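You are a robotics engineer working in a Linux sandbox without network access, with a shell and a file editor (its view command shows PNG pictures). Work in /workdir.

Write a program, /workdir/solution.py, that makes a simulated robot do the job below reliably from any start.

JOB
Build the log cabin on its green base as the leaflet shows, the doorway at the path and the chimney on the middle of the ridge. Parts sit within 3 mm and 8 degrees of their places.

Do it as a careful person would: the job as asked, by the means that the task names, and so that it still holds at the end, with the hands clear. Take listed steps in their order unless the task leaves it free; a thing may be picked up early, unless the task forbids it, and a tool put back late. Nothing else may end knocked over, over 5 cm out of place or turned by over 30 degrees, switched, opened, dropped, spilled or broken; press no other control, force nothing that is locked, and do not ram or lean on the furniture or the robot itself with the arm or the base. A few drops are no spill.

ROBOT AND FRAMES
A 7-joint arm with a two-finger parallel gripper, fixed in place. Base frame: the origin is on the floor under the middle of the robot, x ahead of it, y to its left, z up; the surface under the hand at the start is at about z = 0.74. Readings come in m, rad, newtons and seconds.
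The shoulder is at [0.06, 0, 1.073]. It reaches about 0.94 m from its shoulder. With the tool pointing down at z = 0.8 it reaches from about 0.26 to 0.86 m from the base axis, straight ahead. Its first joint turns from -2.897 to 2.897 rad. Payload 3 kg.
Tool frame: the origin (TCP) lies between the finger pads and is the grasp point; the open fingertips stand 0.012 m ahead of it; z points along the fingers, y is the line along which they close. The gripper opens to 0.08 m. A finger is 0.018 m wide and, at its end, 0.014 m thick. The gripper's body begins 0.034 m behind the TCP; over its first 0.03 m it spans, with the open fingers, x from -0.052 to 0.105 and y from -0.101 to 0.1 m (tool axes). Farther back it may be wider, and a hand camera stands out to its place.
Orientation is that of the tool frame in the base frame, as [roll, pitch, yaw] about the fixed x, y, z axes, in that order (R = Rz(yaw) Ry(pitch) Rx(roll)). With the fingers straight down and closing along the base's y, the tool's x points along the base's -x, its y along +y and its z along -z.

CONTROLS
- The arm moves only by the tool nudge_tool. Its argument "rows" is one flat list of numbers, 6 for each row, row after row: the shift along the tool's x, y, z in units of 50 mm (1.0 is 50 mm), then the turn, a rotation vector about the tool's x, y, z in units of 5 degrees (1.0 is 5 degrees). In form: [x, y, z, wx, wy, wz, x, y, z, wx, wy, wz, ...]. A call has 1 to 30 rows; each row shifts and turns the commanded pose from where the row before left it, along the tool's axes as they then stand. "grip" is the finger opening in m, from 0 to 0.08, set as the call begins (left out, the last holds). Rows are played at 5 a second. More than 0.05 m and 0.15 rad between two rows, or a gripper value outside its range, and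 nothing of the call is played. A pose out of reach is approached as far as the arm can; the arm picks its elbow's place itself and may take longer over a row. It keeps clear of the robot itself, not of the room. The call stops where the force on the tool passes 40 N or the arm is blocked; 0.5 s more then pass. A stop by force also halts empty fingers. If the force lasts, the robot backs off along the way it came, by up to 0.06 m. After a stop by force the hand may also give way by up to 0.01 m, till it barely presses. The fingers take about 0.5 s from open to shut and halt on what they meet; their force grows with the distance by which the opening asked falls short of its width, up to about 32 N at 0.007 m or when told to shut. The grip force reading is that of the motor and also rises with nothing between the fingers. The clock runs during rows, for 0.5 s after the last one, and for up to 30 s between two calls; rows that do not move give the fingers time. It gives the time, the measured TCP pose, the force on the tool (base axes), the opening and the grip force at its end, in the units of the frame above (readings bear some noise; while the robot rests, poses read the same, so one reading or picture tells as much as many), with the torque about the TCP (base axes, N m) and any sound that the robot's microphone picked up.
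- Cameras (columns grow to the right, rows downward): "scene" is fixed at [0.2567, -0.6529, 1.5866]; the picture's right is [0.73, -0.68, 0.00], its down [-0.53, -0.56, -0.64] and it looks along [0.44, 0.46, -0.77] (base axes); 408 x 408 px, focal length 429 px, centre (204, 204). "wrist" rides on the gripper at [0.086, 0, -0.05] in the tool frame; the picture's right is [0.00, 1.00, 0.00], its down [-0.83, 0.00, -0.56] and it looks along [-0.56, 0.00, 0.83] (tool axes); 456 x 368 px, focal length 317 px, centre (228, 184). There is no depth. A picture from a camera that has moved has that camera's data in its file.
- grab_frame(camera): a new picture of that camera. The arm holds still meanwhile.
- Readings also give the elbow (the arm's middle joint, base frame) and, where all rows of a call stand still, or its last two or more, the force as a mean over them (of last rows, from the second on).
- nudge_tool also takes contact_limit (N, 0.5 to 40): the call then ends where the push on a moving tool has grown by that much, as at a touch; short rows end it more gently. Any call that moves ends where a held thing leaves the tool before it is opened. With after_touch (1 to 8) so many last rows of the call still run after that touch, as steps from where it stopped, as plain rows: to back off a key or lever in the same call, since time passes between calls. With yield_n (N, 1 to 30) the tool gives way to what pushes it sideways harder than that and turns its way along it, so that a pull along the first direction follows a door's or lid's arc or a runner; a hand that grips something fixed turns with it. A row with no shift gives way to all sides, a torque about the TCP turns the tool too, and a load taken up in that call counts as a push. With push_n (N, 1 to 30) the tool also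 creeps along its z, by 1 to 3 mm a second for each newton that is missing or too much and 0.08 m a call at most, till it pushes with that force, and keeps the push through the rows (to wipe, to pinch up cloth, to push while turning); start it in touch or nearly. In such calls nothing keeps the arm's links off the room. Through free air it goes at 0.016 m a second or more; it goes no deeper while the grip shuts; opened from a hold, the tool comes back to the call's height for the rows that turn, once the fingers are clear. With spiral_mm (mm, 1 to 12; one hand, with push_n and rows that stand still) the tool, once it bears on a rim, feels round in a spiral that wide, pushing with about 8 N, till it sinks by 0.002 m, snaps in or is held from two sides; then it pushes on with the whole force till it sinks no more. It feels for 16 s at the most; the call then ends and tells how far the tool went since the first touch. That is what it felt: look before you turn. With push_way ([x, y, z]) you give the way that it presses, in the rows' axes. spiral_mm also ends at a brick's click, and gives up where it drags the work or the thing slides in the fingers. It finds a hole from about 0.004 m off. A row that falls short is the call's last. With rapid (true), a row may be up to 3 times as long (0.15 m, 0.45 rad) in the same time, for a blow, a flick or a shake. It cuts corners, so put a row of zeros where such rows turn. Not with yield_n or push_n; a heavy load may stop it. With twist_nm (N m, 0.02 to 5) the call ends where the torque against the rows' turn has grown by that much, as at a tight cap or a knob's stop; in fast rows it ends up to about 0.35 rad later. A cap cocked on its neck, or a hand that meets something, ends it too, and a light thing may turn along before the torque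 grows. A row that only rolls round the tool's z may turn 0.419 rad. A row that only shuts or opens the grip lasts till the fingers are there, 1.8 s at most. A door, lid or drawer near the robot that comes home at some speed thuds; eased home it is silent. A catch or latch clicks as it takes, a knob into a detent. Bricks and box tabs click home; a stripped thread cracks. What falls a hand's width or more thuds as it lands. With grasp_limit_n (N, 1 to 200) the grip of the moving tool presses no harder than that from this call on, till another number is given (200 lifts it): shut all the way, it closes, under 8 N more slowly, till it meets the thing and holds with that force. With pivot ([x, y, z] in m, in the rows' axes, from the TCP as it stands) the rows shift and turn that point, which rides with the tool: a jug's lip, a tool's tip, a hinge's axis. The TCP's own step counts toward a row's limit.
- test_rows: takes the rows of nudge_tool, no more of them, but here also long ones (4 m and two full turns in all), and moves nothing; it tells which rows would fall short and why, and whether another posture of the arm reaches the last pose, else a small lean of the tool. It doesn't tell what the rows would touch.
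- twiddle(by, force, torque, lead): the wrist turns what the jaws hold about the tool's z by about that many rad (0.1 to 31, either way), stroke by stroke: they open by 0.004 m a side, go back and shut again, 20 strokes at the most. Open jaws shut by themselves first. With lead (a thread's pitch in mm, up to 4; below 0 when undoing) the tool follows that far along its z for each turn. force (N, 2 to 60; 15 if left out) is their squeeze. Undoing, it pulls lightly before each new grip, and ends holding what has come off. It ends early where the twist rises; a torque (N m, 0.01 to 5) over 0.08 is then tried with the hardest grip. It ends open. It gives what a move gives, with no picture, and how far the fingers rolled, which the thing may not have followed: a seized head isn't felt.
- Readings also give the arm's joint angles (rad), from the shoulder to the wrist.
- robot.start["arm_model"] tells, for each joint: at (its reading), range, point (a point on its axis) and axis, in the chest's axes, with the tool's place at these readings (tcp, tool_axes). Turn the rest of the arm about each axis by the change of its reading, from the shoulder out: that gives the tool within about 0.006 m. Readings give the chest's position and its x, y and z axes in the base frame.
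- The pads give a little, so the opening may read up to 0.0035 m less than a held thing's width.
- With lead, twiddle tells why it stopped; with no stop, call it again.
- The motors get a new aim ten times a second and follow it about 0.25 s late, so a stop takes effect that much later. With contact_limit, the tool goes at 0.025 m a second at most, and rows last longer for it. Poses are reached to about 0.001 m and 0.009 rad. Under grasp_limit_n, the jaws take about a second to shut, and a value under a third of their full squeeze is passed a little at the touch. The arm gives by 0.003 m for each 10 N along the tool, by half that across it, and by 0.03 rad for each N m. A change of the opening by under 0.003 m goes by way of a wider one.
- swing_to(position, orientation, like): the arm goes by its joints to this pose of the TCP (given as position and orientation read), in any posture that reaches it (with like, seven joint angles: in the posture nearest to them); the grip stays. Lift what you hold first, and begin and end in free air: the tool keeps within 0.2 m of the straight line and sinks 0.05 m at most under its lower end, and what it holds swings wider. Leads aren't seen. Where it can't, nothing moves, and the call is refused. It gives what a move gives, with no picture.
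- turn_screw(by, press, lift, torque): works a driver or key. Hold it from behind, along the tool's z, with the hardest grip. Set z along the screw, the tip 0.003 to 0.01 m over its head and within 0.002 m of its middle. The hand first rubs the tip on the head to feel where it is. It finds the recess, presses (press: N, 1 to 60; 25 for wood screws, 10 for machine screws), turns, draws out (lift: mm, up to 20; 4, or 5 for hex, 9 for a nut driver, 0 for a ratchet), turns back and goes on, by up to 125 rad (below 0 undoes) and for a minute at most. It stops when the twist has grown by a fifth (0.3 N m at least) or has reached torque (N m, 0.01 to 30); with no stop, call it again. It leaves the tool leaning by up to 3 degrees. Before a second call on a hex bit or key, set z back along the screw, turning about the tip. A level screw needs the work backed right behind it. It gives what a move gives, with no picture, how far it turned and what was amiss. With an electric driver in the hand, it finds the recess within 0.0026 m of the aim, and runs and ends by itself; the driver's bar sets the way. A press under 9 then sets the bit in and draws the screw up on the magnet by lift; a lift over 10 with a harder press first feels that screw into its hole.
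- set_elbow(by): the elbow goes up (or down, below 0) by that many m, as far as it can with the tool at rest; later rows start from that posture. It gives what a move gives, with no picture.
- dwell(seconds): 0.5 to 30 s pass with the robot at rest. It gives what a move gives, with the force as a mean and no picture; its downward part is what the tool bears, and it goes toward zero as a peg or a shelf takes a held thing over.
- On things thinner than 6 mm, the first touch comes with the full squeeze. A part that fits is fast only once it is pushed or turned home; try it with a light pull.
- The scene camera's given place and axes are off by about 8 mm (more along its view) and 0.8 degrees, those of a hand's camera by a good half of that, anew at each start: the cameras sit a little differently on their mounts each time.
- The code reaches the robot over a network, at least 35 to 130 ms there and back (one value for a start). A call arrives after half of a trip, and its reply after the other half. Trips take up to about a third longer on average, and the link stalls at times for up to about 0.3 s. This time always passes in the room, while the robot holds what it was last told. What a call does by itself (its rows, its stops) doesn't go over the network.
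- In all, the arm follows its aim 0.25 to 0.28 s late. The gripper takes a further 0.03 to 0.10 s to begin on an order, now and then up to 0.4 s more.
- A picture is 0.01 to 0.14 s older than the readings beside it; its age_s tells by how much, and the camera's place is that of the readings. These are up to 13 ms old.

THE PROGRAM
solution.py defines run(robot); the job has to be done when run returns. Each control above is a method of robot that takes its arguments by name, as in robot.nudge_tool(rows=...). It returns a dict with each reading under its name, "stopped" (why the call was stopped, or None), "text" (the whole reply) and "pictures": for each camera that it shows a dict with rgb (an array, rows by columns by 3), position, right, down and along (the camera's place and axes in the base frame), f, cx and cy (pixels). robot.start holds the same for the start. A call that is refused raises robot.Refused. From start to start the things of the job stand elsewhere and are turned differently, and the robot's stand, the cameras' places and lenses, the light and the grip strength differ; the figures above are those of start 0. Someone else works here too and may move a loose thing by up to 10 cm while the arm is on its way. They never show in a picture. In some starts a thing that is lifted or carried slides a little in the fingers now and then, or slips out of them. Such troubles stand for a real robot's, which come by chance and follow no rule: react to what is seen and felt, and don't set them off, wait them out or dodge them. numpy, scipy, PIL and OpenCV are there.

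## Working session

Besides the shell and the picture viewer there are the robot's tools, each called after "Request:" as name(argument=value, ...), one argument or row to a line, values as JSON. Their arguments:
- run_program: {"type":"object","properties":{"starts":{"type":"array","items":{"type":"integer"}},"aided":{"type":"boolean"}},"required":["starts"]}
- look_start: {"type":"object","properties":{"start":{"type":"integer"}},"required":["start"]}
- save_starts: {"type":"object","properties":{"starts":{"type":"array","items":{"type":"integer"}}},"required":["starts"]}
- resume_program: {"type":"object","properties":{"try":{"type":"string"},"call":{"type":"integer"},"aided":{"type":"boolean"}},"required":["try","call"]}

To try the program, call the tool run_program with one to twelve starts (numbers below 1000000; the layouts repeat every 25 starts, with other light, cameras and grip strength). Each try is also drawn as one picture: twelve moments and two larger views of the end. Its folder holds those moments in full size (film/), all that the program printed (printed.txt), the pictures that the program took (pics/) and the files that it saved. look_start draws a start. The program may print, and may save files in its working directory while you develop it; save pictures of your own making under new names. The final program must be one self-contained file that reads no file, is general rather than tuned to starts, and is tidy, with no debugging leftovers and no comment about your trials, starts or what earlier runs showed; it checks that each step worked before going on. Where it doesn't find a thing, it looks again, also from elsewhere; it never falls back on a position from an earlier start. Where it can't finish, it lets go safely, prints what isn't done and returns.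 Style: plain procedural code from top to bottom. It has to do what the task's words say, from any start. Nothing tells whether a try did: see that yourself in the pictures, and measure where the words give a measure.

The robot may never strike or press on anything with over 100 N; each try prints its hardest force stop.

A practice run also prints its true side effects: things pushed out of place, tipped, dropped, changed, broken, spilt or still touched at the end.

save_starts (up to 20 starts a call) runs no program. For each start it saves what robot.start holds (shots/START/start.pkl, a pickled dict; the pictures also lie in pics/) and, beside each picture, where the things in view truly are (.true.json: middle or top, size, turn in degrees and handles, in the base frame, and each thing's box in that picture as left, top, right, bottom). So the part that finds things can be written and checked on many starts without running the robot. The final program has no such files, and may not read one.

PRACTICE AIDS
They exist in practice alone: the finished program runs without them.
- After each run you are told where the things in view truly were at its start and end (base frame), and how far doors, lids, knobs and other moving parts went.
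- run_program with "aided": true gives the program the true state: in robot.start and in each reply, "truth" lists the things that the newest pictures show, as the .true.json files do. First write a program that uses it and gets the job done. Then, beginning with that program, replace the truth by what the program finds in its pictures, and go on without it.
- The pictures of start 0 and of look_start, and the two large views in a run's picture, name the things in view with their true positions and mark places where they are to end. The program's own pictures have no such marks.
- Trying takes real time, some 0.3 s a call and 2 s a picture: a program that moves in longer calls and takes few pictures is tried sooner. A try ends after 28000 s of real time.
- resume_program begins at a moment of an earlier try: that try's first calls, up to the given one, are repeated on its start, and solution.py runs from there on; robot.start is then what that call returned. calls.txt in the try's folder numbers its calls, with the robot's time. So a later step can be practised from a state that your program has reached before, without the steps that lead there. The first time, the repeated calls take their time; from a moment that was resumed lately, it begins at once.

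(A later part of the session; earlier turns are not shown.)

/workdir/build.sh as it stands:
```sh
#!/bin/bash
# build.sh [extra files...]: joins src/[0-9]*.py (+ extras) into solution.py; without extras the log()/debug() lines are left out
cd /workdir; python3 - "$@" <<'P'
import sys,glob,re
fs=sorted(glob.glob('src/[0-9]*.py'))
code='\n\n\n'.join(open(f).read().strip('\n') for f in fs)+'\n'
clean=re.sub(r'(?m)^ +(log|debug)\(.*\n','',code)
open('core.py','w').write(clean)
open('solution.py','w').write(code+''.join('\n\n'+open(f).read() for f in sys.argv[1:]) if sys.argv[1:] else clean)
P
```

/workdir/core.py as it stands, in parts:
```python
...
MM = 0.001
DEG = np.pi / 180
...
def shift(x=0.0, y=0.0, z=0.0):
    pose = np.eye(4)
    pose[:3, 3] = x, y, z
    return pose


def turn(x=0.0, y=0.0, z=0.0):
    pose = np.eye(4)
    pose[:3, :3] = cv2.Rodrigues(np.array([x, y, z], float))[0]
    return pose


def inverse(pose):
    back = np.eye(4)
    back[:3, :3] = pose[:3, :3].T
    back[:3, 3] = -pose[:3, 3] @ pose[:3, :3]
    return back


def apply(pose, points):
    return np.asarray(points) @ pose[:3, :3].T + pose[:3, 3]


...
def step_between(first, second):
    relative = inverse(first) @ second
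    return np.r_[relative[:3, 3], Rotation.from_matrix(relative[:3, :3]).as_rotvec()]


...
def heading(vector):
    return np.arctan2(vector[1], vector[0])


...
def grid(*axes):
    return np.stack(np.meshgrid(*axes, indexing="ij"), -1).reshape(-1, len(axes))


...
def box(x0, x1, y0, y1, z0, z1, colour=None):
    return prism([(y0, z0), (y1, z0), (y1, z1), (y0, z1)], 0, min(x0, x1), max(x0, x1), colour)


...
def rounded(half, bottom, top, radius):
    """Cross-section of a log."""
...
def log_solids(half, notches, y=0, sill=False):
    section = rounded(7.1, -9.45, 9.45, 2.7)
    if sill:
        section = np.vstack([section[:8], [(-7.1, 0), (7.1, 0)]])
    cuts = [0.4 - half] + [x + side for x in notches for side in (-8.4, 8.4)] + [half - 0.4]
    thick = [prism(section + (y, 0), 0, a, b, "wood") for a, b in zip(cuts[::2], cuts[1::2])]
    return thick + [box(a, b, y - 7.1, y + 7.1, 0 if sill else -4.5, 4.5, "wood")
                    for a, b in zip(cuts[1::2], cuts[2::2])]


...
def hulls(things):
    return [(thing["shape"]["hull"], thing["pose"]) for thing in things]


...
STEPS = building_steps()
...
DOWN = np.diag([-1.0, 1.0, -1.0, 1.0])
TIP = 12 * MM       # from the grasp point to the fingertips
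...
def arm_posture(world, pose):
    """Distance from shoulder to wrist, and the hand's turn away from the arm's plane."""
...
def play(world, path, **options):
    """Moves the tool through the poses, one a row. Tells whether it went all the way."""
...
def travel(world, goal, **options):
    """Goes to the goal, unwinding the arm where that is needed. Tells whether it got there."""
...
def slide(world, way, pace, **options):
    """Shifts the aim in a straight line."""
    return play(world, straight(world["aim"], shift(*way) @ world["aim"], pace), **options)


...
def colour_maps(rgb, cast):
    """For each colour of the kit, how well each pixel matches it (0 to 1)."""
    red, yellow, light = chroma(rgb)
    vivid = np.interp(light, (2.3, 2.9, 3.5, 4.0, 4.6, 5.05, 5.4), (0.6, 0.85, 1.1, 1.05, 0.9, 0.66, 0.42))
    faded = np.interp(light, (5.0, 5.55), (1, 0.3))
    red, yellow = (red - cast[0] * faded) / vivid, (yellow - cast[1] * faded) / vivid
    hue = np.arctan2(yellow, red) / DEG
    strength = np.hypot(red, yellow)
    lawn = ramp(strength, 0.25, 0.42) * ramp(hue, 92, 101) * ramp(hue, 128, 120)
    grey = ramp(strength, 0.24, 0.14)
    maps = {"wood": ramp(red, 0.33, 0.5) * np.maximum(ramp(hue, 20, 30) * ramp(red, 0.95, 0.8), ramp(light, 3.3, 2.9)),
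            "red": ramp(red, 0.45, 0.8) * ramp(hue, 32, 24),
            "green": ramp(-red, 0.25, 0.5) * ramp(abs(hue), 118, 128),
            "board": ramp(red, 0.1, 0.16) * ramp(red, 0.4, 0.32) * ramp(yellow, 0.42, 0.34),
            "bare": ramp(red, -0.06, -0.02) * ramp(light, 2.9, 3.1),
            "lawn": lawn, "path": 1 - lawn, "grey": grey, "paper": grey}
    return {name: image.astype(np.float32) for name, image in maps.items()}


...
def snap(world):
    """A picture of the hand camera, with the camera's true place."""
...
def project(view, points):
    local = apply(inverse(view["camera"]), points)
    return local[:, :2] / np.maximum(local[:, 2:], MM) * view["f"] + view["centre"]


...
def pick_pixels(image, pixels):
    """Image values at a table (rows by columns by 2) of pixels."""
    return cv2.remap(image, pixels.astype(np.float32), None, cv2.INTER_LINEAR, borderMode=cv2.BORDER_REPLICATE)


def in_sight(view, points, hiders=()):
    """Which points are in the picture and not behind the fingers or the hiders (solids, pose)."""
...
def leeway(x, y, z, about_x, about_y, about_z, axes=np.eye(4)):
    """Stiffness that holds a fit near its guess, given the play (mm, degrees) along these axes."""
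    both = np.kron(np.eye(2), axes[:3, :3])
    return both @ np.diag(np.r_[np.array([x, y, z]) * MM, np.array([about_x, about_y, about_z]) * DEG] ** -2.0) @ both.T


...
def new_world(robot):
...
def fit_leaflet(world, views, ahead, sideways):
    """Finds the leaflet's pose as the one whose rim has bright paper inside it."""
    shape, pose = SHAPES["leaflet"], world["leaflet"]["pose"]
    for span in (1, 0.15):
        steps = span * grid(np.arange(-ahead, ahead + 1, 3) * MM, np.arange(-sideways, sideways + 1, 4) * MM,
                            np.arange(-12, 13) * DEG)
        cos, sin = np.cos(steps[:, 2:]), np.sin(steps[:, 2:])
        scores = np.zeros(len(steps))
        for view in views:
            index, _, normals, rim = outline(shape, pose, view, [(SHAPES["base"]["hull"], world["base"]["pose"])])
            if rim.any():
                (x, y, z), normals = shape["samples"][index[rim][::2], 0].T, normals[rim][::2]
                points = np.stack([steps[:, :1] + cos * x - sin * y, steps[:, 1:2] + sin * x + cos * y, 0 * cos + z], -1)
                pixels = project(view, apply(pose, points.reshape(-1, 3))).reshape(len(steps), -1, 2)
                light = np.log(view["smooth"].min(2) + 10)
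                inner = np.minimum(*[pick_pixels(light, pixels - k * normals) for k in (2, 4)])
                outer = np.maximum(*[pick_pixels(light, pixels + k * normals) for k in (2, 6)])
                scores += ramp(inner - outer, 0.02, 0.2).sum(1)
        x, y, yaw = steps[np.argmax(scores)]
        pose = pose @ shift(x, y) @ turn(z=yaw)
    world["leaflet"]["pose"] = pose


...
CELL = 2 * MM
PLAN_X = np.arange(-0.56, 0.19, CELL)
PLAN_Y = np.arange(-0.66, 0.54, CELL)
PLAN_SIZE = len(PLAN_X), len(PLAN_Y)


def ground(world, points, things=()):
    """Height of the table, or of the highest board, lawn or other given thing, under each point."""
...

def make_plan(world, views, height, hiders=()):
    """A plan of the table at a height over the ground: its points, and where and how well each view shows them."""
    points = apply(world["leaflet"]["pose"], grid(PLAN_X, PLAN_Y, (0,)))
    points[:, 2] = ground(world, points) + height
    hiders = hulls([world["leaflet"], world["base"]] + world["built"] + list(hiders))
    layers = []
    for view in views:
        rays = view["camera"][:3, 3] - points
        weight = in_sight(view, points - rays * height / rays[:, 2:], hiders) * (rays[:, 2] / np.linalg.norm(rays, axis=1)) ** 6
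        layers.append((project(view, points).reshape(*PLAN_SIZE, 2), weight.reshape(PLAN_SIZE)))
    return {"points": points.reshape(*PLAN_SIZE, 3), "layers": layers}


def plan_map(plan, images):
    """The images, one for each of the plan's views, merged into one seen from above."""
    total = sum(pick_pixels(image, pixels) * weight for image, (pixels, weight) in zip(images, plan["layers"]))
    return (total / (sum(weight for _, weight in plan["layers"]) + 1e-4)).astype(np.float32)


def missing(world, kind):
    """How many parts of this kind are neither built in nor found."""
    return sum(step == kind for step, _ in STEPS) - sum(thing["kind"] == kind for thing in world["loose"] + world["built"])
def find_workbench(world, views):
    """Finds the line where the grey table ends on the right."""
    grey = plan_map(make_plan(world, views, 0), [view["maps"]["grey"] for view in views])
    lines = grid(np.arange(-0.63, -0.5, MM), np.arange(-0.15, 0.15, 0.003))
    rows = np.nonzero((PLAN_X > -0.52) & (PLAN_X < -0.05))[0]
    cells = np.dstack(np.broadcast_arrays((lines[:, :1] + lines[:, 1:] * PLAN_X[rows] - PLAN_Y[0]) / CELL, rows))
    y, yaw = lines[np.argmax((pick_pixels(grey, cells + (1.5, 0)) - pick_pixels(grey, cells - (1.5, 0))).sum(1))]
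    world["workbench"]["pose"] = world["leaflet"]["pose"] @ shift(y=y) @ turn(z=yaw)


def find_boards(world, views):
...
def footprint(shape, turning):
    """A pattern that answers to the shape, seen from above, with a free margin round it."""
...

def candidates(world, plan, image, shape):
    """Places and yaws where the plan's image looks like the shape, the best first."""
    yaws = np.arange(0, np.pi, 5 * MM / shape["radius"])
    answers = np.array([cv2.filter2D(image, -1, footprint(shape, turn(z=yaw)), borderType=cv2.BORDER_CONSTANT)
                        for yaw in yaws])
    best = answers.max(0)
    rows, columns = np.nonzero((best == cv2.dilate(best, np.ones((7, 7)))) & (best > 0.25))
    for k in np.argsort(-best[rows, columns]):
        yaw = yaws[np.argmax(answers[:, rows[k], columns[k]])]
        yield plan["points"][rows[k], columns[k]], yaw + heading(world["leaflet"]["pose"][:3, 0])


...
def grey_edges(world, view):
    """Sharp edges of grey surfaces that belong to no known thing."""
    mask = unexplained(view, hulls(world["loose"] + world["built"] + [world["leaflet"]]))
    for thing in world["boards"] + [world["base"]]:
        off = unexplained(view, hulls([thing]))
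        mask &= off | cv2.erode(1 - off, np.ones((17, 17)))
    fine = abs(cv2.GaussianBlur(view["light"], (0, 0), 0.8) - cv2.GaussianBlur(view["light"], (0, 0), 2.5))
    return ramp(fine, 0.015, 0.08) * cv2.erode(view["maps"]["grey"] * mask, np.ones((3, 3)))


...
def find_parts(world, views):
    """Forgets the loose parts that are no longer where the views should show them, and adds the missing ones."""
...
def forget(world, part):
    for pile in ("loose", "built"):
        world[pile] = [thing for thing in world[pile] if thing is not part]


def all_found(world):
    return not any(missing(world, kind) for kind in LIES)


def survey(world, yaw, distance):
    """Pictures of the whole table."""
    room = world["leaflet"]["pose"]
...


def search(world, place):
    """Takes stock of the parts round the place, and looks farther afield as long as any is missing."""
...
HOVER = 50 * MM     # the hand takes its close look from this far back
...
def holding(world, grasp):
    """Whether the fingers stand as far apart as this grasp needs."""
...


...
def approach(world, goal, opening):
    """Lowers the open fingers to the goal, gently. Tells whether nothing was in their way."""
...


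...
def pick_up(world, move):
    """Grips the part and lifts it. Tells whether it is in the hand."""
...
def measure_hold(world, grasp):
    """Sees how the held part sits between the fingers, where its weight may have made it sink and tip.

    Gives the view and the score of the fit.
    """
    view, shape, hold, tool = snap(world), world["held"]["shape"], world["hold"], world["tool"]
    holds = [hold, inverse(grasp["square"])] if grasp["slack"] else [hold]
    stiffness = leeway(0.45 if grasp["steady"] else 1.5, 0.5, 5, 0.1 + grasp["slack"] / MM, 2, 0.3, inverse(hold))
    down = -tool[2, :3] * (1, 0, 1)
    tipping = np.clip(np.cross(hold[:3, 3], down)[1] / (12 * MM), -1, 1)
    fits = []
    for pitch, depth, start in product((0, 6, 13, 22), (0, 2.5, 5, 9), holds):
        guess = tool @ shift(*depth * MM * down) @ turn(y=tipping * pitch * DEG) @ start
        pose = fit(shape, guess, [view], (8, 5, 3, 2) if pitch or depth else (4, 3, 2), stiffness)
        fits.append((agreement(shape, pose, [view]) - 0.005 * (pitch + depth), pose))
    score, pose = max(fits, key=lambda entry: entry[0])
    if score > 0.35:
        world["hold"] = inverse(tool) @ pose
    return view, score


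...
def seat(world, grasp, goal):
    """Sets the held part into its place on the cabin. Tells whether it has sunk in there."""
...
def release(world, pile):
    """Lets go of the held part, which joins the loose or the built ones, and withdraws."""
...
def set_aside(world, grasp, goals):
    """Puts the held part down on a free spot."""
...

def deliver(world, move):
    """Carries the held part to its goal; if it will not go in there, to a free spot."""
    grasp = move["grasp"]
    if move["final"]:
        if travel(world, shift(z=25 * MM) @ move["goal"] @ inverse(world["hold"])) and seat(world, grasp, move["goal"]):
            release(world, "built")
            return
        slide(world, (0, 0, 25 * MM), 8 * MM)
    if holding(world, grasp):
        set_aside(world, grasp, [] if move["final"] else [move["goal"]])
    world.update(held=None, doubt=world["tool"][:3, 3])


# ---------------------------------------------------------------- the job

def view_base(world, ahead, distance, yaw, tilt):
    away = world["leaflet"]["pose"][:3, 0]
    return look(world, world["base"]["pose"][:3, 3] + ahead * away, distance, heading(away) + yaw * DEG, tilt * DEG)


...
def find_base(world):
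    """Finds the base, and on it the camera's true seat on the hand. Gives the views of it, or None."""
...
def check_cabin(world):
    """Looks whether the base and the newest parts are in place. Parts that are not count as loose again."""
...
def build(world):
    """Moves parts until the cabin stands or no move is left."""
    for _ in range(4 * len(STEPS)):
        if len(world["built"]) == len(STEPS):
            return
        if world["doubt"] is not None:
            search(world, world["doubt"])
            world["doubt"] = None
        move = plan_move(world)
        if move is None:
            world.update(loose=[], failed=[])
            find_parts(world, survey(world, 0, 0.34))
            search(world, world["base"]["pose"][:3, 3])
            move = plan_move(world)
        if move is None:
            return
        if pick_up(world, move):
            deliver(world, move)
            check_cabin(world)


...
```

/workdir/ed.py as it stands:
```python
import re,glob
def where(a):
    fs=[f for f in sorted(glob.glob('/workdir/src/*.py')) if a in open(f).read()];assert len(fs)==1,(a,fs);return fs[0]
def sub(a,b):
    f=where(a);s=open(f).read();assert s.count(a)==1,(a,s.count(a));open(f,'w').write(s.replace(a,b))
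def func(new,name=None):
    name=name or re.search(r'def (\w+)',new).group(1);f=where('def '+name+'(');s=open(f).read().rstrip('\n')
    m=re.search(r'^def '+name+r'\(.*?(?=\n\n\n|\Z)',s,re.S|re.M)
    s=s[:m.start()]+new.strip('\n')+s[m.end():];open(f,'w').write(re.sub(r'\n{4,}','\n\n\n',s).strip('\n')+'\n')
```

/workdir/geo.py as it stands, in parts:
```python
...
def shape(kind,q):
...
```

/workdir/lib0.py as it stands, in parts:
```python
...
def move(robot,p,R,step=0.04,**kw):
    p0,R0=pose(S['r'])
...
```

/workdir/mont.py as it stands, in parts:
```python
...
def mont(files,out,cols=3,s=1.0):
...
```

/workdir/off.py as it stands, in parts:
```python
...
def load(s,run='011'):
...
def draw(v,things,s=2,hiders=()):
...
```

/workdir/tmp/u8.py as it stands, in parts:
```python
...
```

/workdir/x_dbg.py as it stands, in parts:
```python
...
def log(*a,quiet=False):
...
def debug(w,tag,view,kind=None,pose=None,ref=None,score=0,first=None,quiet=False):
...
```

```bash
cd /workdir; python3 - <<'EOF'
from ed import *
sub('''    stiffness = leeway(0.45 if grasp["steady"] else 1.5, 0.5, 5, 0.1 + grasp["slack"] / MM, 2, 0.3, inverse(hold))
''','')
sub('''    for pitch, depth, start in product((0, 6, 13, 22), (0, 2.5, 5, 9), holds):
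''','''    for pitch, depth, doubt, start in product((0, 6, 13, 22), (0, 3, 8), (0.3, 2), holds):
        stiffness = leeway(doubt, 0.5, 5, 0.1 + grasp["slack"] / MM, 2, 0.3, inverse(hold))
''')
sub('(8, 5, 3, 2) if pitch or depth else (4, 3, 2), stiffness)','(8, 5, 3, 2) if pitch + depth + doubt > 1 else (4, 3, 2), stiffness)')
sub('- 0.005 * (pitch + depth), pose))','- 0.005 * (pitch + depth + 5 * doubt), pose))')
EOF
./build.sh x_dbg.py; python3 tmp/u8.py; sed -n '70,200p' fake.py
```

```text
1 11 door log [0.53 0.01 3.17 0.32] [1.06 1.87 6.86]
1 43 end log [ 0.77  1.25 -0.96  0.14] [ 1.14 -0.95  0.29]
1 64 side log [0.73 1.   1.96 5.46] [1.03 2.23 5.8 ]
1 101 side log [0.64 1.35 2.19 0.36] [ 2.04  0.96 -0.56]
1 115 end log [ 0.64  0.18  2.66 -0.34] [ 0.64  2.33 -0.  ]
1 147 gable [ 0.85  1.73 -1.15  0.06] [ 1.8  -1.39  0.05]
1 151 roof panel [0.85 0.13 2.26 4.57] [0.09 2.16 4.34]
1 181 roof panel [ 0.82  2.39 -0.56 -0.09] [ 2.39 -0.55 -0.08]
3 24 door log [ 0.42  0.02 -0.54 -0.13] [ 0.52 -0.83 -1.  ]
3 41 door log [ 0.39 -0.02 -0.91  0.01] [ 0.26 -1.11 -0.03]
4 75 roof panel [0.9  0.55 2.13 3.84] [0.54 2.08 3.78]
7 7 door log [ 0.69  0.14 -0.42 -0.79] [ 1.47 -1.17 -1.17]
7 63 end log [ 0.67  1.11 -1.31  0.25] [ 1.12 -1.2   0.4 ]
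7 67 side log [0.67 0.34 1.68 5.34] [0.55 1.82 5.81]
7 79 end log [ 0.62  0.16 -2.03 -0.21] [ 0.99 -2.35  0.55]
7 124 chimney [ 0.8  -0.02 -0.6  -5.81] [-1.19  1.32 -0.92]
8 66 door log [ 0.26 -0.    0.    0.  ] [ 0.63 -1.91  1.35]
10 39 side log [0.7  1.11 0.15 0.47] [0.94 0.89 1.23]
12 25 side log [ 0.75  0.21 -2.3  -0.27] [ 0.66 -2.75 -0.23]
12 31 door log [ 0.41  0.08 -1.06 -0.66] [ 0.3  -1.16 -1.5 ]
12 52 door log [ 0.39  0.02 -0.91 -0.13] [ 0.44 -1.08 -1.48]
12 292 door log [ 0.39  0.01  1.75 -0.05] [-0.17  1.99 -0.63]
door log [ 0.6   0.04 -0.29 -0.18] [0.12 0.04 0.51 0.29]
end log [ 0.69  0.16 -0.8   0.05] [0.11 0.14 0.62 0.39]
side log [ 0.72  0.06 -0.89  0.07] [0.06 0.14 0.59 0.48]
gable [ 0.89  0.14 -1.03  0.2 ] [0.03 0.12 0.51 0.37]
roof panel [ 0.81  0.15 -0.02  0.22] [0.06 0.35 0.47 0.32]
chimney [ 0.85  0.05 -0.32 -0.19] [0.06 0.1  0.13 0.42]
38.376290798187256
                break
            s.aim=aim;s.tool=stepped(aim,err)
            if s.held: s.held[0]['pose']=s.tool@s.held[1]
            for e in list(s.events):
                if e[1]==s.n and s.since>=e[2]:
                    s.events.remove(e);print('FAKE: event',e,round(s.t))
                    if e[0]=='slide' and s.held: s.held[1]=shift(e[3]*MM,0,e[4]*MM)@turn(y=e[5]*DEG)@s.held[1]
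                    if e[0]=='drop' and s.held:
                        t=s.held[0];t['pose']=resting(s.w,t['shape'],shift(*t['pose'][:3,3])@turn(z=heading(t['pose'][:3,0]))@turn(x=e[3]*DEG));s.held=None;s.width=0;stop='stopped: left the tool'
                    if e[0]=='base':
                        b=s.w['base']
                        for t in [t for t in s.w['loose'] if (abs(apply(inverse(b['pose']),t['pose'][:3,3])[:2])<(.1,.06)).all()]+[b]: t['pose']=shift(e[3]*MM,e[4]*MM)@t['pose']
                    if e[0]=='move':
                        t=min(s.w['loose'],key=lambda t:np.linalg.norm(t['pose'][:3,3]-s.tool[:3,3]));t['pose']=resting(s.w,t['shape'],shift(e[3]*MM,e[4]*MM)@t['pose'])
            if stop: break
        s.t+=.5
        return dict(position=s.tool[:3,3].tolist(),orientation=Rotation.from_matrix(s.tool[:3,:3]).as_euler('xyz').tolist(),wrist_force=[0,0,0],ft_torque=[0,0,0],gripper_width=round(s.width,4),grip_force=0,stopped=stop,text='',clock=round(s.t,1))
    def report(s):
        out=[]
        for kind,place in STEPS:
            g=min((gap_between(s.w['base']['pose']@place,t['pose']@a) for t in s.w['loose'] if t['kind']==kind for a in t['shape']['alike']),key=lambda g:g[0]+g[1]*.02)
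            out.append('%.1f'%(g[0]/MM)+('!' if g[0]>.003 or g[1]>8*DEG else ''))
        print('FAKE:',round(s.t),'s',s.calls,'calls',' '.join(out))
if __name__=='__main__':
    os.makedirs('/workdir/tmp/fake',exist_ok=True);os.chdir('/workdir/tmp/fake');os.system('rm -f log.txt dbg.pkl')
    import runpy
    r=Fake(int(sys.argv[1]),eval(sys.argv[2]) if len(sys.argv)>2 else ());t=time.time()
    runpy.run_path('/workdir/solution.py')['run'](r);r.report();print('real',round(time.time()-t))
```

```bash
cd /workdir; python3 - <<'EOF'
from ed import *
sub('section = rounded(7.1, -9.45, 9.45, 2.7)','section = rounded(7.2, -9.55, 9.55, 2.8)')
sub('[(-7.1, 0), (7.1, 0)]','[(-7.2, 0), (7.2, 0)]')
sub('cuts = [0.4 - half] + [x + side for x in notches for side in (-8.4, 8.4)] + [half - 0.4]','cuts = [0.5 - half] + [x + side for x in notches for side in (-8.5, 8.5)] + [half - 0.5]')
sub('box(a, b, y - 7.1, y + 7.1, 0 if sill','box(a, b, y - 7.2, y + 7.2, 0 if sill')
s=open('fake.py').read()
s=s.replace("return dict(position=s.tool","return dict({'joint angles':[heading(s.tool[:3,3]),0,0,0,0,0,0]},position=s.tool").replace("print('real',round(time.time()-t))","import resource;print('real',round(time.time()-t),'MB',resource.getrusage(0).ru_maxrss//1000)")
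open('fake.py','w').write(s)
EOF
./build.sh x_dbg.py; python3 tmp/u8.py | tail -22 & python3 fake.py 8; wait
```

```text
1 115 end log [ 0.66  0.19  2.83 -0.42] [ 0.64  2.33 -0.  ]
1 147 gable [ 0.85  1.73 -1.15  0.06] [ 1.8  -1.39  0.05]
1 151 roof panel [0.85 0.13 2.26 4.57] [0.09 2.16 4.34]
1 181 roof panel [ 0.82  2.39 -0.56 -0.09] [ 2.39 -0.55 -0.08]
3 24 door log [ 0.39 -0.   -0.59 -0.08] [ 0.52 -0.83 -1.  ]
3 41 door log [ 0.39 -0.04 -0.99  0.07] [ 0.26 -1.11 -0.03]
4 75 roof panel [0.9  0.55 2.13 3.84] [0.54 2.08 3.78]
7 7 door log [ 0.69  0.1  -0.33 -0.61] [ 1.47 -1.17 -1.17]
7 67 side log [0.68 0.33 1.96 5.23] [0.55 1.82 5.81]
7 124 chimney [ 0.8  -0.02 -0.6  -5.81] [-1.19  1.32 -0.92]
8 66 door log [ 0.26 -0.    0.    0.  ] [ 0.63 -1.91  1.35]
10 39 side log [0.7  1.01 0.97 0.8 ] [0.94 0.89 1.23]
12 31 door log [ 0.4   0.02 -1.13 -0.31] [ 0.3  -1.16 -1.5 ]
12 52 door log [ 0.37  0.01 -0.99 -0.12] [ 0.44 -1.08 -1.48]
12 292 door log [ 0.41 -0.    1.65  0.04] [-0.17  1.99 -0.63]
door log [ 0.59  0.01 -0.37 -0.13] [0.13 0.03 0.56 0.29]
end log [ 0.7   0.09 -0.39  0.05] [0.1  0.11 0.58 0.29]
side log [ 0.72 -0.04 -0.12  0.33] [0.06 0.18 0.66 0.23]
gable [ 0.89  0.14 -1.03  0.2 ] [0.03 0.12 0.51 0.37]
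roof panel [ 0.81  0.15 -0.02  0.22] [0.06 0.35 0.47 0.32]
chimney [ 0.85  0.05 -0.32 -0.19] [0.06 0.1  0.13 0.42]
46.454689502716064
FAKE: COLLISION at 180 [0.47 0.12 0.76]
The cabin is built.
FAKE: 580 s 288 calls 0.7 1.0 0.6 0.6 0.4 0.6 0.6 0.6 1.2 0.9 1.0 0.7 0.2 0.6 0.9 0.5 0.5 0.5 0.8
real 74 MB 483
```

```bash
cd /workdir; python3 - <<'EOF'
from ed import *
sub('''(x, y, z), normals = shape["samples"][index[rim][::2], 0].T, normals[rim][::2]''','''(x, y, z), normals = shape["samples"][index[rim][::4], 0].T, normals[rim][::4]''')
sub('image.astype(np.float32) for name, image in maps.items()','image.astype(np.float32, copy=False) for name, image in maps.items()')
func('''def deliver(world, move):
    """Carries the held part to its goal; if it will not go in there, to a free spot. Tells whether it is at its goal."""
    grasp = move["grasp"]
    if move["final"]:
        if travel(world, shift(z=25 * MM) @ move["goal"] @ inverse(world["hold"])) and seat(world, grasp, move["goal"]):
            release(world, "built")
            return True
        slide(world, (0, 0, 25 * MM), 8 * MM)
    if holding(world, grasp):
        log("   aside", world["reading"]["gripper_width"])
        set_aside(world, grasp, [] if move["final"] else [move["goal"]])
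    if not move["final"] and not world["held"]:
        return True
    log("   DROPPED", world["reading"]["clock"], world["tool"][:3, 3] / MM, world["reading"]["gripper_width"], quiet=not world["held"])
    world.update(held=None, doubt=world["tool"][:3, 3])
    return False
''')
sub('''        if pick_up(world, move):
            deliver(world, move)
            check_cabin(world)
''','''        if pick_up(world, move) and (not deliver(world, move) or move["final"]):
            check_cabin(world)
''')
func('''def take_stock(world):
    """Finds the base, its surroundings and the parts. Tells whether the base is there."""
    base_views = find_base(world)
    if base_views is None:
        return False
    del base_views[1:-1]
    views = survey(world, 0, 0.36)
    fit_leaflet(world, base_views + views, 24, 100)
    find_workbench(world, views)
    find_boards(world, views)
    find_parts(world, views)
    debug(world, "survey", views + base_views)
    return True


def run(robot):
    world = new_world(robot)
    if not take_stock(world):
        print("Not done: the base was not found, so nothing is built.")
        return
    if not all_found(world):
        find_parts(world, survey(world, 70 * DEG, 0.3))
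    log("found", len(world["loose"]), "mount", step_between(np.eye(4), world["mount"]) / U, world["base"]["pose"][:3, 3] / MM)
    build(world)
    view_base(world, 0, 0.35, 80, 28)
    debug(world, "finish", None)
    if len(world["built"]) == len(STEPS):
        print("The cabin is built.")
    else:
        print("Not done: still to be placed:", ", ".join(kind for kind, _ in STEPS[len(world["built"]):]))
''','run')
sub('    del base_views[1:-1]\n','')
EOF
./build.sh x_dbg.py; python3 fake.py 7 "[('drop',2,8,90),('slide',5,8,0,3,5),('base',7,12,-40,20)]"; ./lg.sh fake
```

```text
FAKE: event ('drop', 2, 8, 90) 84
FAKE: event ('slide', 5, 8, 0, 3, 5) 153
FAKE: COLLISION at 205 [0.49 0.1  0.76]
FAKE: event ('base', 7, 12, -40, 20) 209
FAKE: COLLISION at 284 [0.62 0.09 0.77]
FAKE: COLLISION at 311 [0.42 0.11 0.76]
FAKE: COLLISION at 628 [ 0.58 -0.34  0.77]
The cabin is built.
FAKE: 713 s 355 calls 0.4 0.5 0.4 0.3 0.6 0.8 0.4 0.9 0.6 0.9 0.7 0.8 0.8 1.1 0.9 1.2 0.6 0.9 1.2
real 55 MB 484
cal [0. 0. 0. 0. 0. 0. 0.83 0.91 0.87 0.92 0.89 0.82] chim 0.071 [454.8 -475.5 754.2] 0.75 0 survey
found 19 mount [0.4 -0.4 1.8 0. -0.2 0.1] [622.8 -88. 763.7]
1d t73 (631,86): c5=94 c6=95 DROPPED 88.3 [550.4 -52.4 828.3] 0 k7=82 ?8 ?9 seen door log [630.9 86.5 755.4] 0.85
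3s t143 (686,216): c18=82 c19=88 h20=76(5/5) S-0.0 k21=71
5d t198 (492,102): c26=94 c27=95 h28=74 aside h29=77 h30=91 S0.6 31 FOLLOW [582.8 -68. 763.7] k32=65 ?33 ?34
6d t274 (630,86) up0.0,-1.0*: c39=83 c40=84 aside h41=83 h42=77 S-0.2
6d t301 (422,113): c43=86(1/15)
7e t326 (507,-278): c48=83 c49=87 h50=56 S-0.5 k51=68 k52=67
11e t431 (597,-278): c65=84 c66=87 h67=55 S0.5 k68=67 k69=65
17r t583 (549,-560)*: c90=93 blocked [-0.5 0.2 -4.1 0. -0.1 0.] [0, 0, 0] stopped: force ?91 ?92
17r t600 (549,-560)*: c93=95 aside h94=92(1/8) h95=96 S-0.3
18c t646 (454,-475) up-0.0,-1.0*: c100=83 c101=83 aside h102=84 h103=83 S0.2
END 712.9 side 0.68 [1.4 -2. -0.3] 0.1 | side 0.44 [1. 2.2 -0.3] 0.3 | gabl 0.70 [-0.3 -0.2 0.8] 0.2 | gabl 0.72 [-0.1 -0.2 1.2] 0.3 | roof 0.92 [-0.2 0.2 0.6] 0.2 | roof 0.88 [-0.2 -0. 0.9] 0.2 | chim 0.84 [-0.2 0.4 1.1] 0.6
```

```bash
cd /workdir; python3 - <<'EOF'
from ed import *
func('''def make_plan(world, views, height, hiders=()):
    """A plan of the table at a height over the ground: its points, and where and how well each view shows them."""
    xs, ys = (axis[::2] + CELL / 2 for axis in (PLAN_X, PLAN_Y))
    points = apply(world["leaflet"]["pose"], grid(xs, ys, (0,)))
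    points[:, 2] = ground(world, points) + height
    hiders = hulls([world["leaflet"], world["base"]] + world["built"] + list(hiders))
    layers = []
    for view in views:
        rays = view["camera"][:3, 3] - points
        weight = in_sight(view, points - rays * height / rays[:, 2:], hiders) * (rays[:, 2] / np.linalg.norm(rays, axis=1)) ** 6
        layers.append(np.c_[project(view, points), weight].reshape(len(xs), -1, 3))
    return {"points": cv2.resize(points.reshape(len(xs), -1, 3), None, fx=2, fy=2), "layers": layers}
''')
func('''def plan_map(plan, images):
    """The images, one for each of the plan's views, merged into one seen from above."""
    total, weights = 0, 1e-4
    for image, layer in zip(images, plan["layers"]):
        layer = cv2.resize(layer, None, fx=2, fy=2)
        total, weights = total + pick_pixels(image, layer[..., :2]) * layer[..., 2], weights + layer[..., 2]
    return (total / weights).astype(np.float32)
''')
sub('PLAN_X = np.arange(-0.56, 0.19, CELL)\nPLAN_Y = np.arange(-0.66, 0.54, CELL)\nPLAN_SIZE = len(PLAN_X), len(PLAN_Y)\n','PLAN_X = np.arange(-280, 96) * CELL\nPLAN_Y = np.arange(-330, 270) * CELL\n')
sub('image.astype(np.float32, copy=False) for name, image in maps.items()','image.astype(np.float16) for name, image in maps.items()')
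sub('''    return cv2.remap(image, pixels.astype(np.float32), None, cv2.INTER_LINEAR, borderMode=cv2.BORDER_REPLICATE)''','''    return cv2.remap(np.float32(image), np.float32(pixels), None, cv2.INTER_LINEAR, borderMode=cv2.BORDER_REPLICATE)''')
sub('cv2.erode(view["maps"]["grey"] * mask, np.ones((3, 3)))','cv2.erode(np.float32(view["maps"]["grey"]) * mask, np.ones((3, 3)))')
func('''def candidates(world, plan, image, shape):
    """Places and yaws where the plan's image looks like the shape, the best first."""
    best, yaws = np.zeros((2, *image.shape), np.float32)
    for yaw in np.arange(0, np.pi, 5 * MM / shape["radius"]):
        answer = cv2.filter2D(image, -1, footprint(shape, turn(z=yaw)), borderType=cv2.BORDER_CONSTANT)
        yaws[answer > best] = yaw + heading(world["leaflet"]["pose"][:3, 0])
        best = np.maximum(best, answer)
    peaks = (best == cv2.dilate(best, np.ones((7, 7)))) & (best > 0.25)
    order = np.argsort(-best[peaks])
    return zip(plan["points"][peaks][order], yaws[peaks][order])
''')
EOF
./build.sh x_dbg.py; python3 -c "
import numpy as np,timeit;a=np.random.rand(368,456).astype(np.float16);b=np.random.rand(368,456,3).astype(np.float32);print(timeit.timeit(lambda:np.float32(a),number=100)*10,timeit.timeit(lambda:np.float32(b),number=100)*10)"; python3 tmp/m1.py
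```

```text
0.17974219999814522 0.00018029000784736127
py 10 11 | imp 99 99 | world 129 104 | room 130 105 | sight 132 132 | leaf 132 132 | base 202 183 | survey 268 268 | leaf 321 268 | wb 411 269 | boards 411 282 | parts 411 308 | 
```

```bash
cd /workdir; python3 - <<'EOF'
from ed import *
sub('rows = np.nonzero((PLAN_X > -0.52) & (PLAN_X < -0.05))[0]','rows = np.nonzero((PLAN_X > -0.52) & (PLAN_X < -0.05))[0][::4]')
EOF
./build.sh x_dbg.py; python3 tmp/m1.py; echo; cat > tmp/h1.py <<'EOF'
import sys; sys.path.insert(0,'/workdir')
from off import *
W=pickle.load(open('tmp/W.pkl','rb'));ims=[];H={}
for s,kind,xy in((2,'gable',None),(5,'chimney',(487,-515)),(16,'side log',(837,404)),(24,'roof panel',(902,197))):
    w,C,S=load(s);w['leaflet'],w['boards']=W[s];find_workbench(w,S);find_parts(w,S)
    P=[p for p in w['loose'] if p['kind']==kind];p=min(P,key=lambda p:np.linalg.norm(p['pose'][:2,3]/MM-xy) if xy else p['pose'][2,2])
    print(s,len(w['loose']),kind,p['pose'][:3,3]/MM,'x',p['pose'][:3,0],'z',p['pose'][:3,2],'room',apply(inverse(w['leaflet']['pose']),p['pose'][:3,3])/MM,'bench',apply(inverse(w['workbench']['pose']),p['pose'][:3,3])[1]/MM,w['shoulder'],heading(w['leaflet']['pose'][:3,0])/DEG)
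    v=min(S,key=lambda v:np.linalg.norm(project(v,p['pose'][None,:3,3])-v['centre']));ims.append(draw(v,w['loose'],1.4));w['robot']=None;w['reading']=None;H[s]=(w,p)
pickle.dump(H,open('tmp/hard.pkl','wb'));mont(ims,'tmp/a.png',2,1)
EOF
python3 tmp/h1.py && echo ok
```

```text
py 10 10 | imp 99 100 | world 129 104 | room 130 105 | sight 132 132 | leaf 132 132 | base 203 184 | survey 269 269 | leaf 322 269 | wb 322 285 | boards 322 286 | parts 322 282 | 
2 19 gable [ 789.74 -183.7   760.08] x [ 0.14  0.99 -0.01] z [ 0.79 -0.11  0.61] room [ -12.76 -196.77   19.5 ] bench 382.23093731693575 [0.06 0.   1.07] 0.052692468002650025
5 19 chimney [ 486.71 -514.62  753.9 ] x [ 0.41 -0.91  0.01] z [-0.91 -0.41  0.03] room [-319.8  -498.39   13.7 ] bench 102.60506109300738 [0.06 0.   1.07] 0.019760078295752152
16 19 side log [837.27 403.77 746.9 ] x [-0.46  0.89  0.  ] z [0.89 0.46 0.  ] room [-14.02 389.79   6.68] bench 970.7934972367467 [ 0.06 -0.    1.07] 0.097878065287998
24 19 roof panel [902.47 196.84 757.78] x [0.08 0.99 0.08] z [ 0.03 -0.08  1.  ] room [ -99.13 -432.91   17.23] bench 116.87076021241282 [0.06 0.   1.07] 42.90102388709271
ok
```

View /workdir/tmp/a.png

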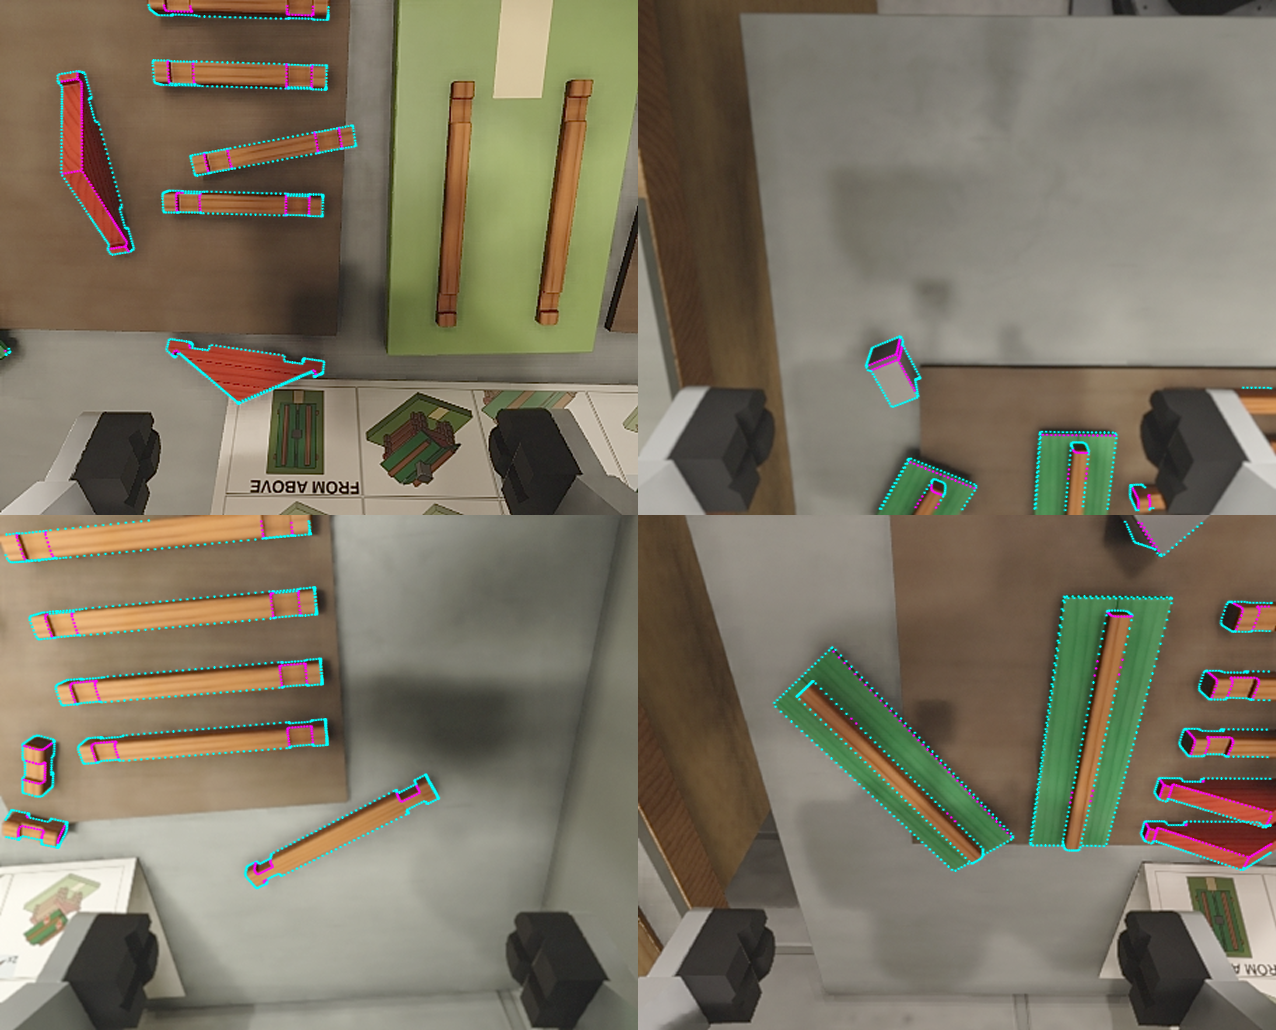

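```bash
cd /workdir; cat > tmp/x_tum.py <<'EOF'
def P(*a): builtins.print(*a)
def near(w,kind,x,y): return min((p for p in w['loose'] if p['kind']==kind),key=lambda p:np.linalg.norm(p['pose'][:2,3]-(x,y)))
def refind(w,p):
    k,c=p['kind'],p['pose'][:3,3];forget(w,p);search(w,c);q=near(w,k,*c[:2]);P('  now',k,q['pose'][:3,3]/MM,'up',q['pose'][2,:3],'yaw',round(heading(q['pose'][:3,0])/DEG));return q
def tumble(w,p,fwd,h,last,extra,snaps=(0,)):
    F=shift(*p['pose'][:3,3])@turn(z=heading(fwd)-np.pi/2);pts=apply(inverse(F)@p['pose'],p['shape']['samples'][:,0]);z0=pts[:,2].min()
    piv=np.array([0,pts[pts[:,2]<z0+1.5*MM,1].max(),z0]);c=np.array([0,pts[:,1].min(),z0+h*MM])
    R=min((turn(z=a)@DOWN for a in(0,np.pi)),key=lambda R:abs(arm_posture(w,F@R)[1]-.8))
    T=lambda c:F@shift(*c+(0,.04,TIP))@R
    start=T(c-(0,4*MM,0));travel(w,start@shift(z=-HOVER),grip=.08);ok=approach(w,start,.08)
    path=[T(piv+apply(turn(x=-a*last*DEG),c-piv)+(0,(1.5+extra*a)*MM,0)) for a in np.linspace(0,1,24)]
    play(w,[path[0]]*2)
    for k in range(3):
        ok=play(w,path[8*k:8*k+8],contact_limit=6);debug(w,'t',snap(w))
    slide(w,(0,0,.05),.01);return refind(w,p)
def run(robot):
  try:
    w=new_world(robot);take_stock(w)
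    p=near(w,'end log',.46,-.095);P(p['pose'][:3,3]/MM,p['pose'][:3,0])
    for pitch in (0,45):
        top=p['pose'][:3,3]+(0,0,.0095);R=turn(z=heading(top))@turn(y=-pitch*DEG)@turn(z=np.pi*(pitch>0))@DOWN
        g=shift(*top)@R@shift(9*MM*-np.sign(R[2,0])*(pitch>0),0,-TIP);travel(w,shift(z=.03)@g,grip=0);slide(w,(0,0,-.024),.006);slide(w,(0,0,-.012),.0012,contact_limit=3)
        P('touch',(w['tool']-g)[:3,3]/MM,w['reading']['wrist_force'])
        for k in range(2):
            slide(w,(-.02,0,0),.003,push_n=5,push_way=(-w['aim'][2,:3]).tolist());P('drag',(w['tool']-g)[:3,3]/MM,w['reading']['wrist_force'],w['reading']['stopped'])
        slide(w,(0,0,.03),.006);P('aim err',step_between(w['aim'],w['tool'])/U);p=refind(w,p)
    p=near(w,'gable',.412,-.241)
    p=tumble(w,p,p['pose'][:3,1]*np.sign(p['pose'][0,1]),36,45,0)
    p=tumble(w,p,-p['pose'][:3,2],4,75,10)
    p=near(w,'side log',.395,.274)
    p=tumble(w,p,p['pose'][:3,1]*np.sign(p['pose'][0,1]),13,50,4)
    f=np.cross(p['pose'][:3,0],(0,0,1));p=tumble(w,p,-f*np.sign(f[0]),5,75,6)
  except Exception: P(traceback.format_exc())
EOF
cat x_dbg.py tmp/x_tum.py > tmp/x_both.py; ./build.sh tmp/x_both.py
```

```text
(no output)
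```

Request:
run_program(
  starts=[1],
  aided=true,
)

```text
start 1: the program ran to its end; ended at 267 s after 128 calls; force stops 0; side effects: none; picture: runs/020_start1/film.png
truly, at the start (base frame, m): cabin base middle [0.67, 0.015, 0.757], turned -90.0 degrees; side wall log middle [0.395, 0.274, 0.75], turned 83.0 degrees; side wall log middle [0.593, 0.328, 0.759], turned -89.0 degrees; side wall log middle [0.638, 0.328, 0.759], turned -89.0 degrees; side wall log middle [0.683, 0.329, 0.759], turned -89.0 degrees; side wall log middle [0.728, 0.329, 0.759], turned -89.0 degrees; side wall log middle [0.773, 0.33, 0.759], turned -89.0 degrees; door log middle [0.47, 0.124, 0.75], turned 148.0 degrees; end wall log middle [0.46, -0.095, 0.75], turned 69.0 degrees; door log middle [0.622, 0.161, 0.759], turned -31.0 degrees; end wall log middle [0.603, -0.179, 0.759], turned -90.0 degrees; door log middle [0.677, 0.159, 0.759], turned -70.0 degrees; end wall log middle [0.648, -0.179, 0.759], turned -90.0 degrees; door log middle [0.733, 0.159, 0.759], turned -165.0 degrees; end wall log middle [0.693, -0.179, 0.759], turned -90.0 degrees; cabin gable middle [0.412, -0.241, 0.762], turned 97.0 degrees
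truly, at the end (base frame, m): cabin base middle [0.67, 0.015, 0.757], turned -90.0 degrees; side wall log middle [0.416, 0.272, 0.747], turned 83.0 degrees; side wall log middle [0.593, 0.328, 0.759], turned -89.0 degrees; side wall log middle [0.638, 0.328, 0.759], turned -89.0 degrees; side wall log middle [0.683, 0.329, 0.759], turned -89.0 degrees; side wall log middle [0.728, 0.329, 0.759], turned -89.0 degrees; side wall log middle [0.773, 0.33, 0.759], turned -89.0 degrees; door log middle [0.47, 0.124, 0.75], turned 148.0 degrees; end wall log middle [0.427, -0.096, 0.75], turned 69.0 degrees; door log middle [0.622, 0.161, 0.759], turned -31.0 degrees; end wall log middle [0.603, -0.179, 0.759], turned -90.0 degrees; door log middle [0.677, 0.159, 0.759], turned -70.0 degrees; end wall log middle [0.648, -0.179, 0.759], turned -90.0 degrees; door log middle [0.733, 0.159, 0.759], turned -165.0 degrees; end wall log middle [0.693, -0.179, 0.759], turned -90.0 degrees; cabin gable middle [0.428, -0.239, 0.747], turned 98.0 degrees
[460.61 -94.21 750.68] [0.36 0.93 0.  ]
touch [-0.11 -1.39 -0.88] [-0.3, -0.1, 1.3]
drag [-19.01  -1.99  -0.88] [2.6, -0.4, 8.8] None
drag [-39.91  -2.39  -0.68] [2.0, -0.4, 5.2] None
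aim err [ 0.8  -0.57  0.4   0.06 -0.29  0.  ]
  now end log [427.6  -95.15 751.35] up [-0.   -0.01  1.  ] yaw 68
touch [ 5.2  -0.48 25.52] [-0.8, 0.5, -0.1]
drag [ 3.9  -0.58 25.72] [0.1, 0.0, -0.7] None
drag [ 4.   -0.68 25.72] [-1.2, 0.7, -0.7] None
aim err [-0.63  1.69 -1.03  0.08 -0.   -0.08]
  now end log [427.48 -95.57 751.49] up [-0. -0.  1.] yaw 68
  now gable [ 435.46 -237.4   748.35] up [-0.    1.    0.02] yaw 97
  now gable [ 428.77 -238.24  748.27] up [ 0.01  1.   -0.  ] yaw 98
  now side log [420.2  272.18 748.88] up [0.   1.   0.01] yaw 83
  now side log [416.05 272.74 748.69] up [0. 1. 0.] yaw 83
```

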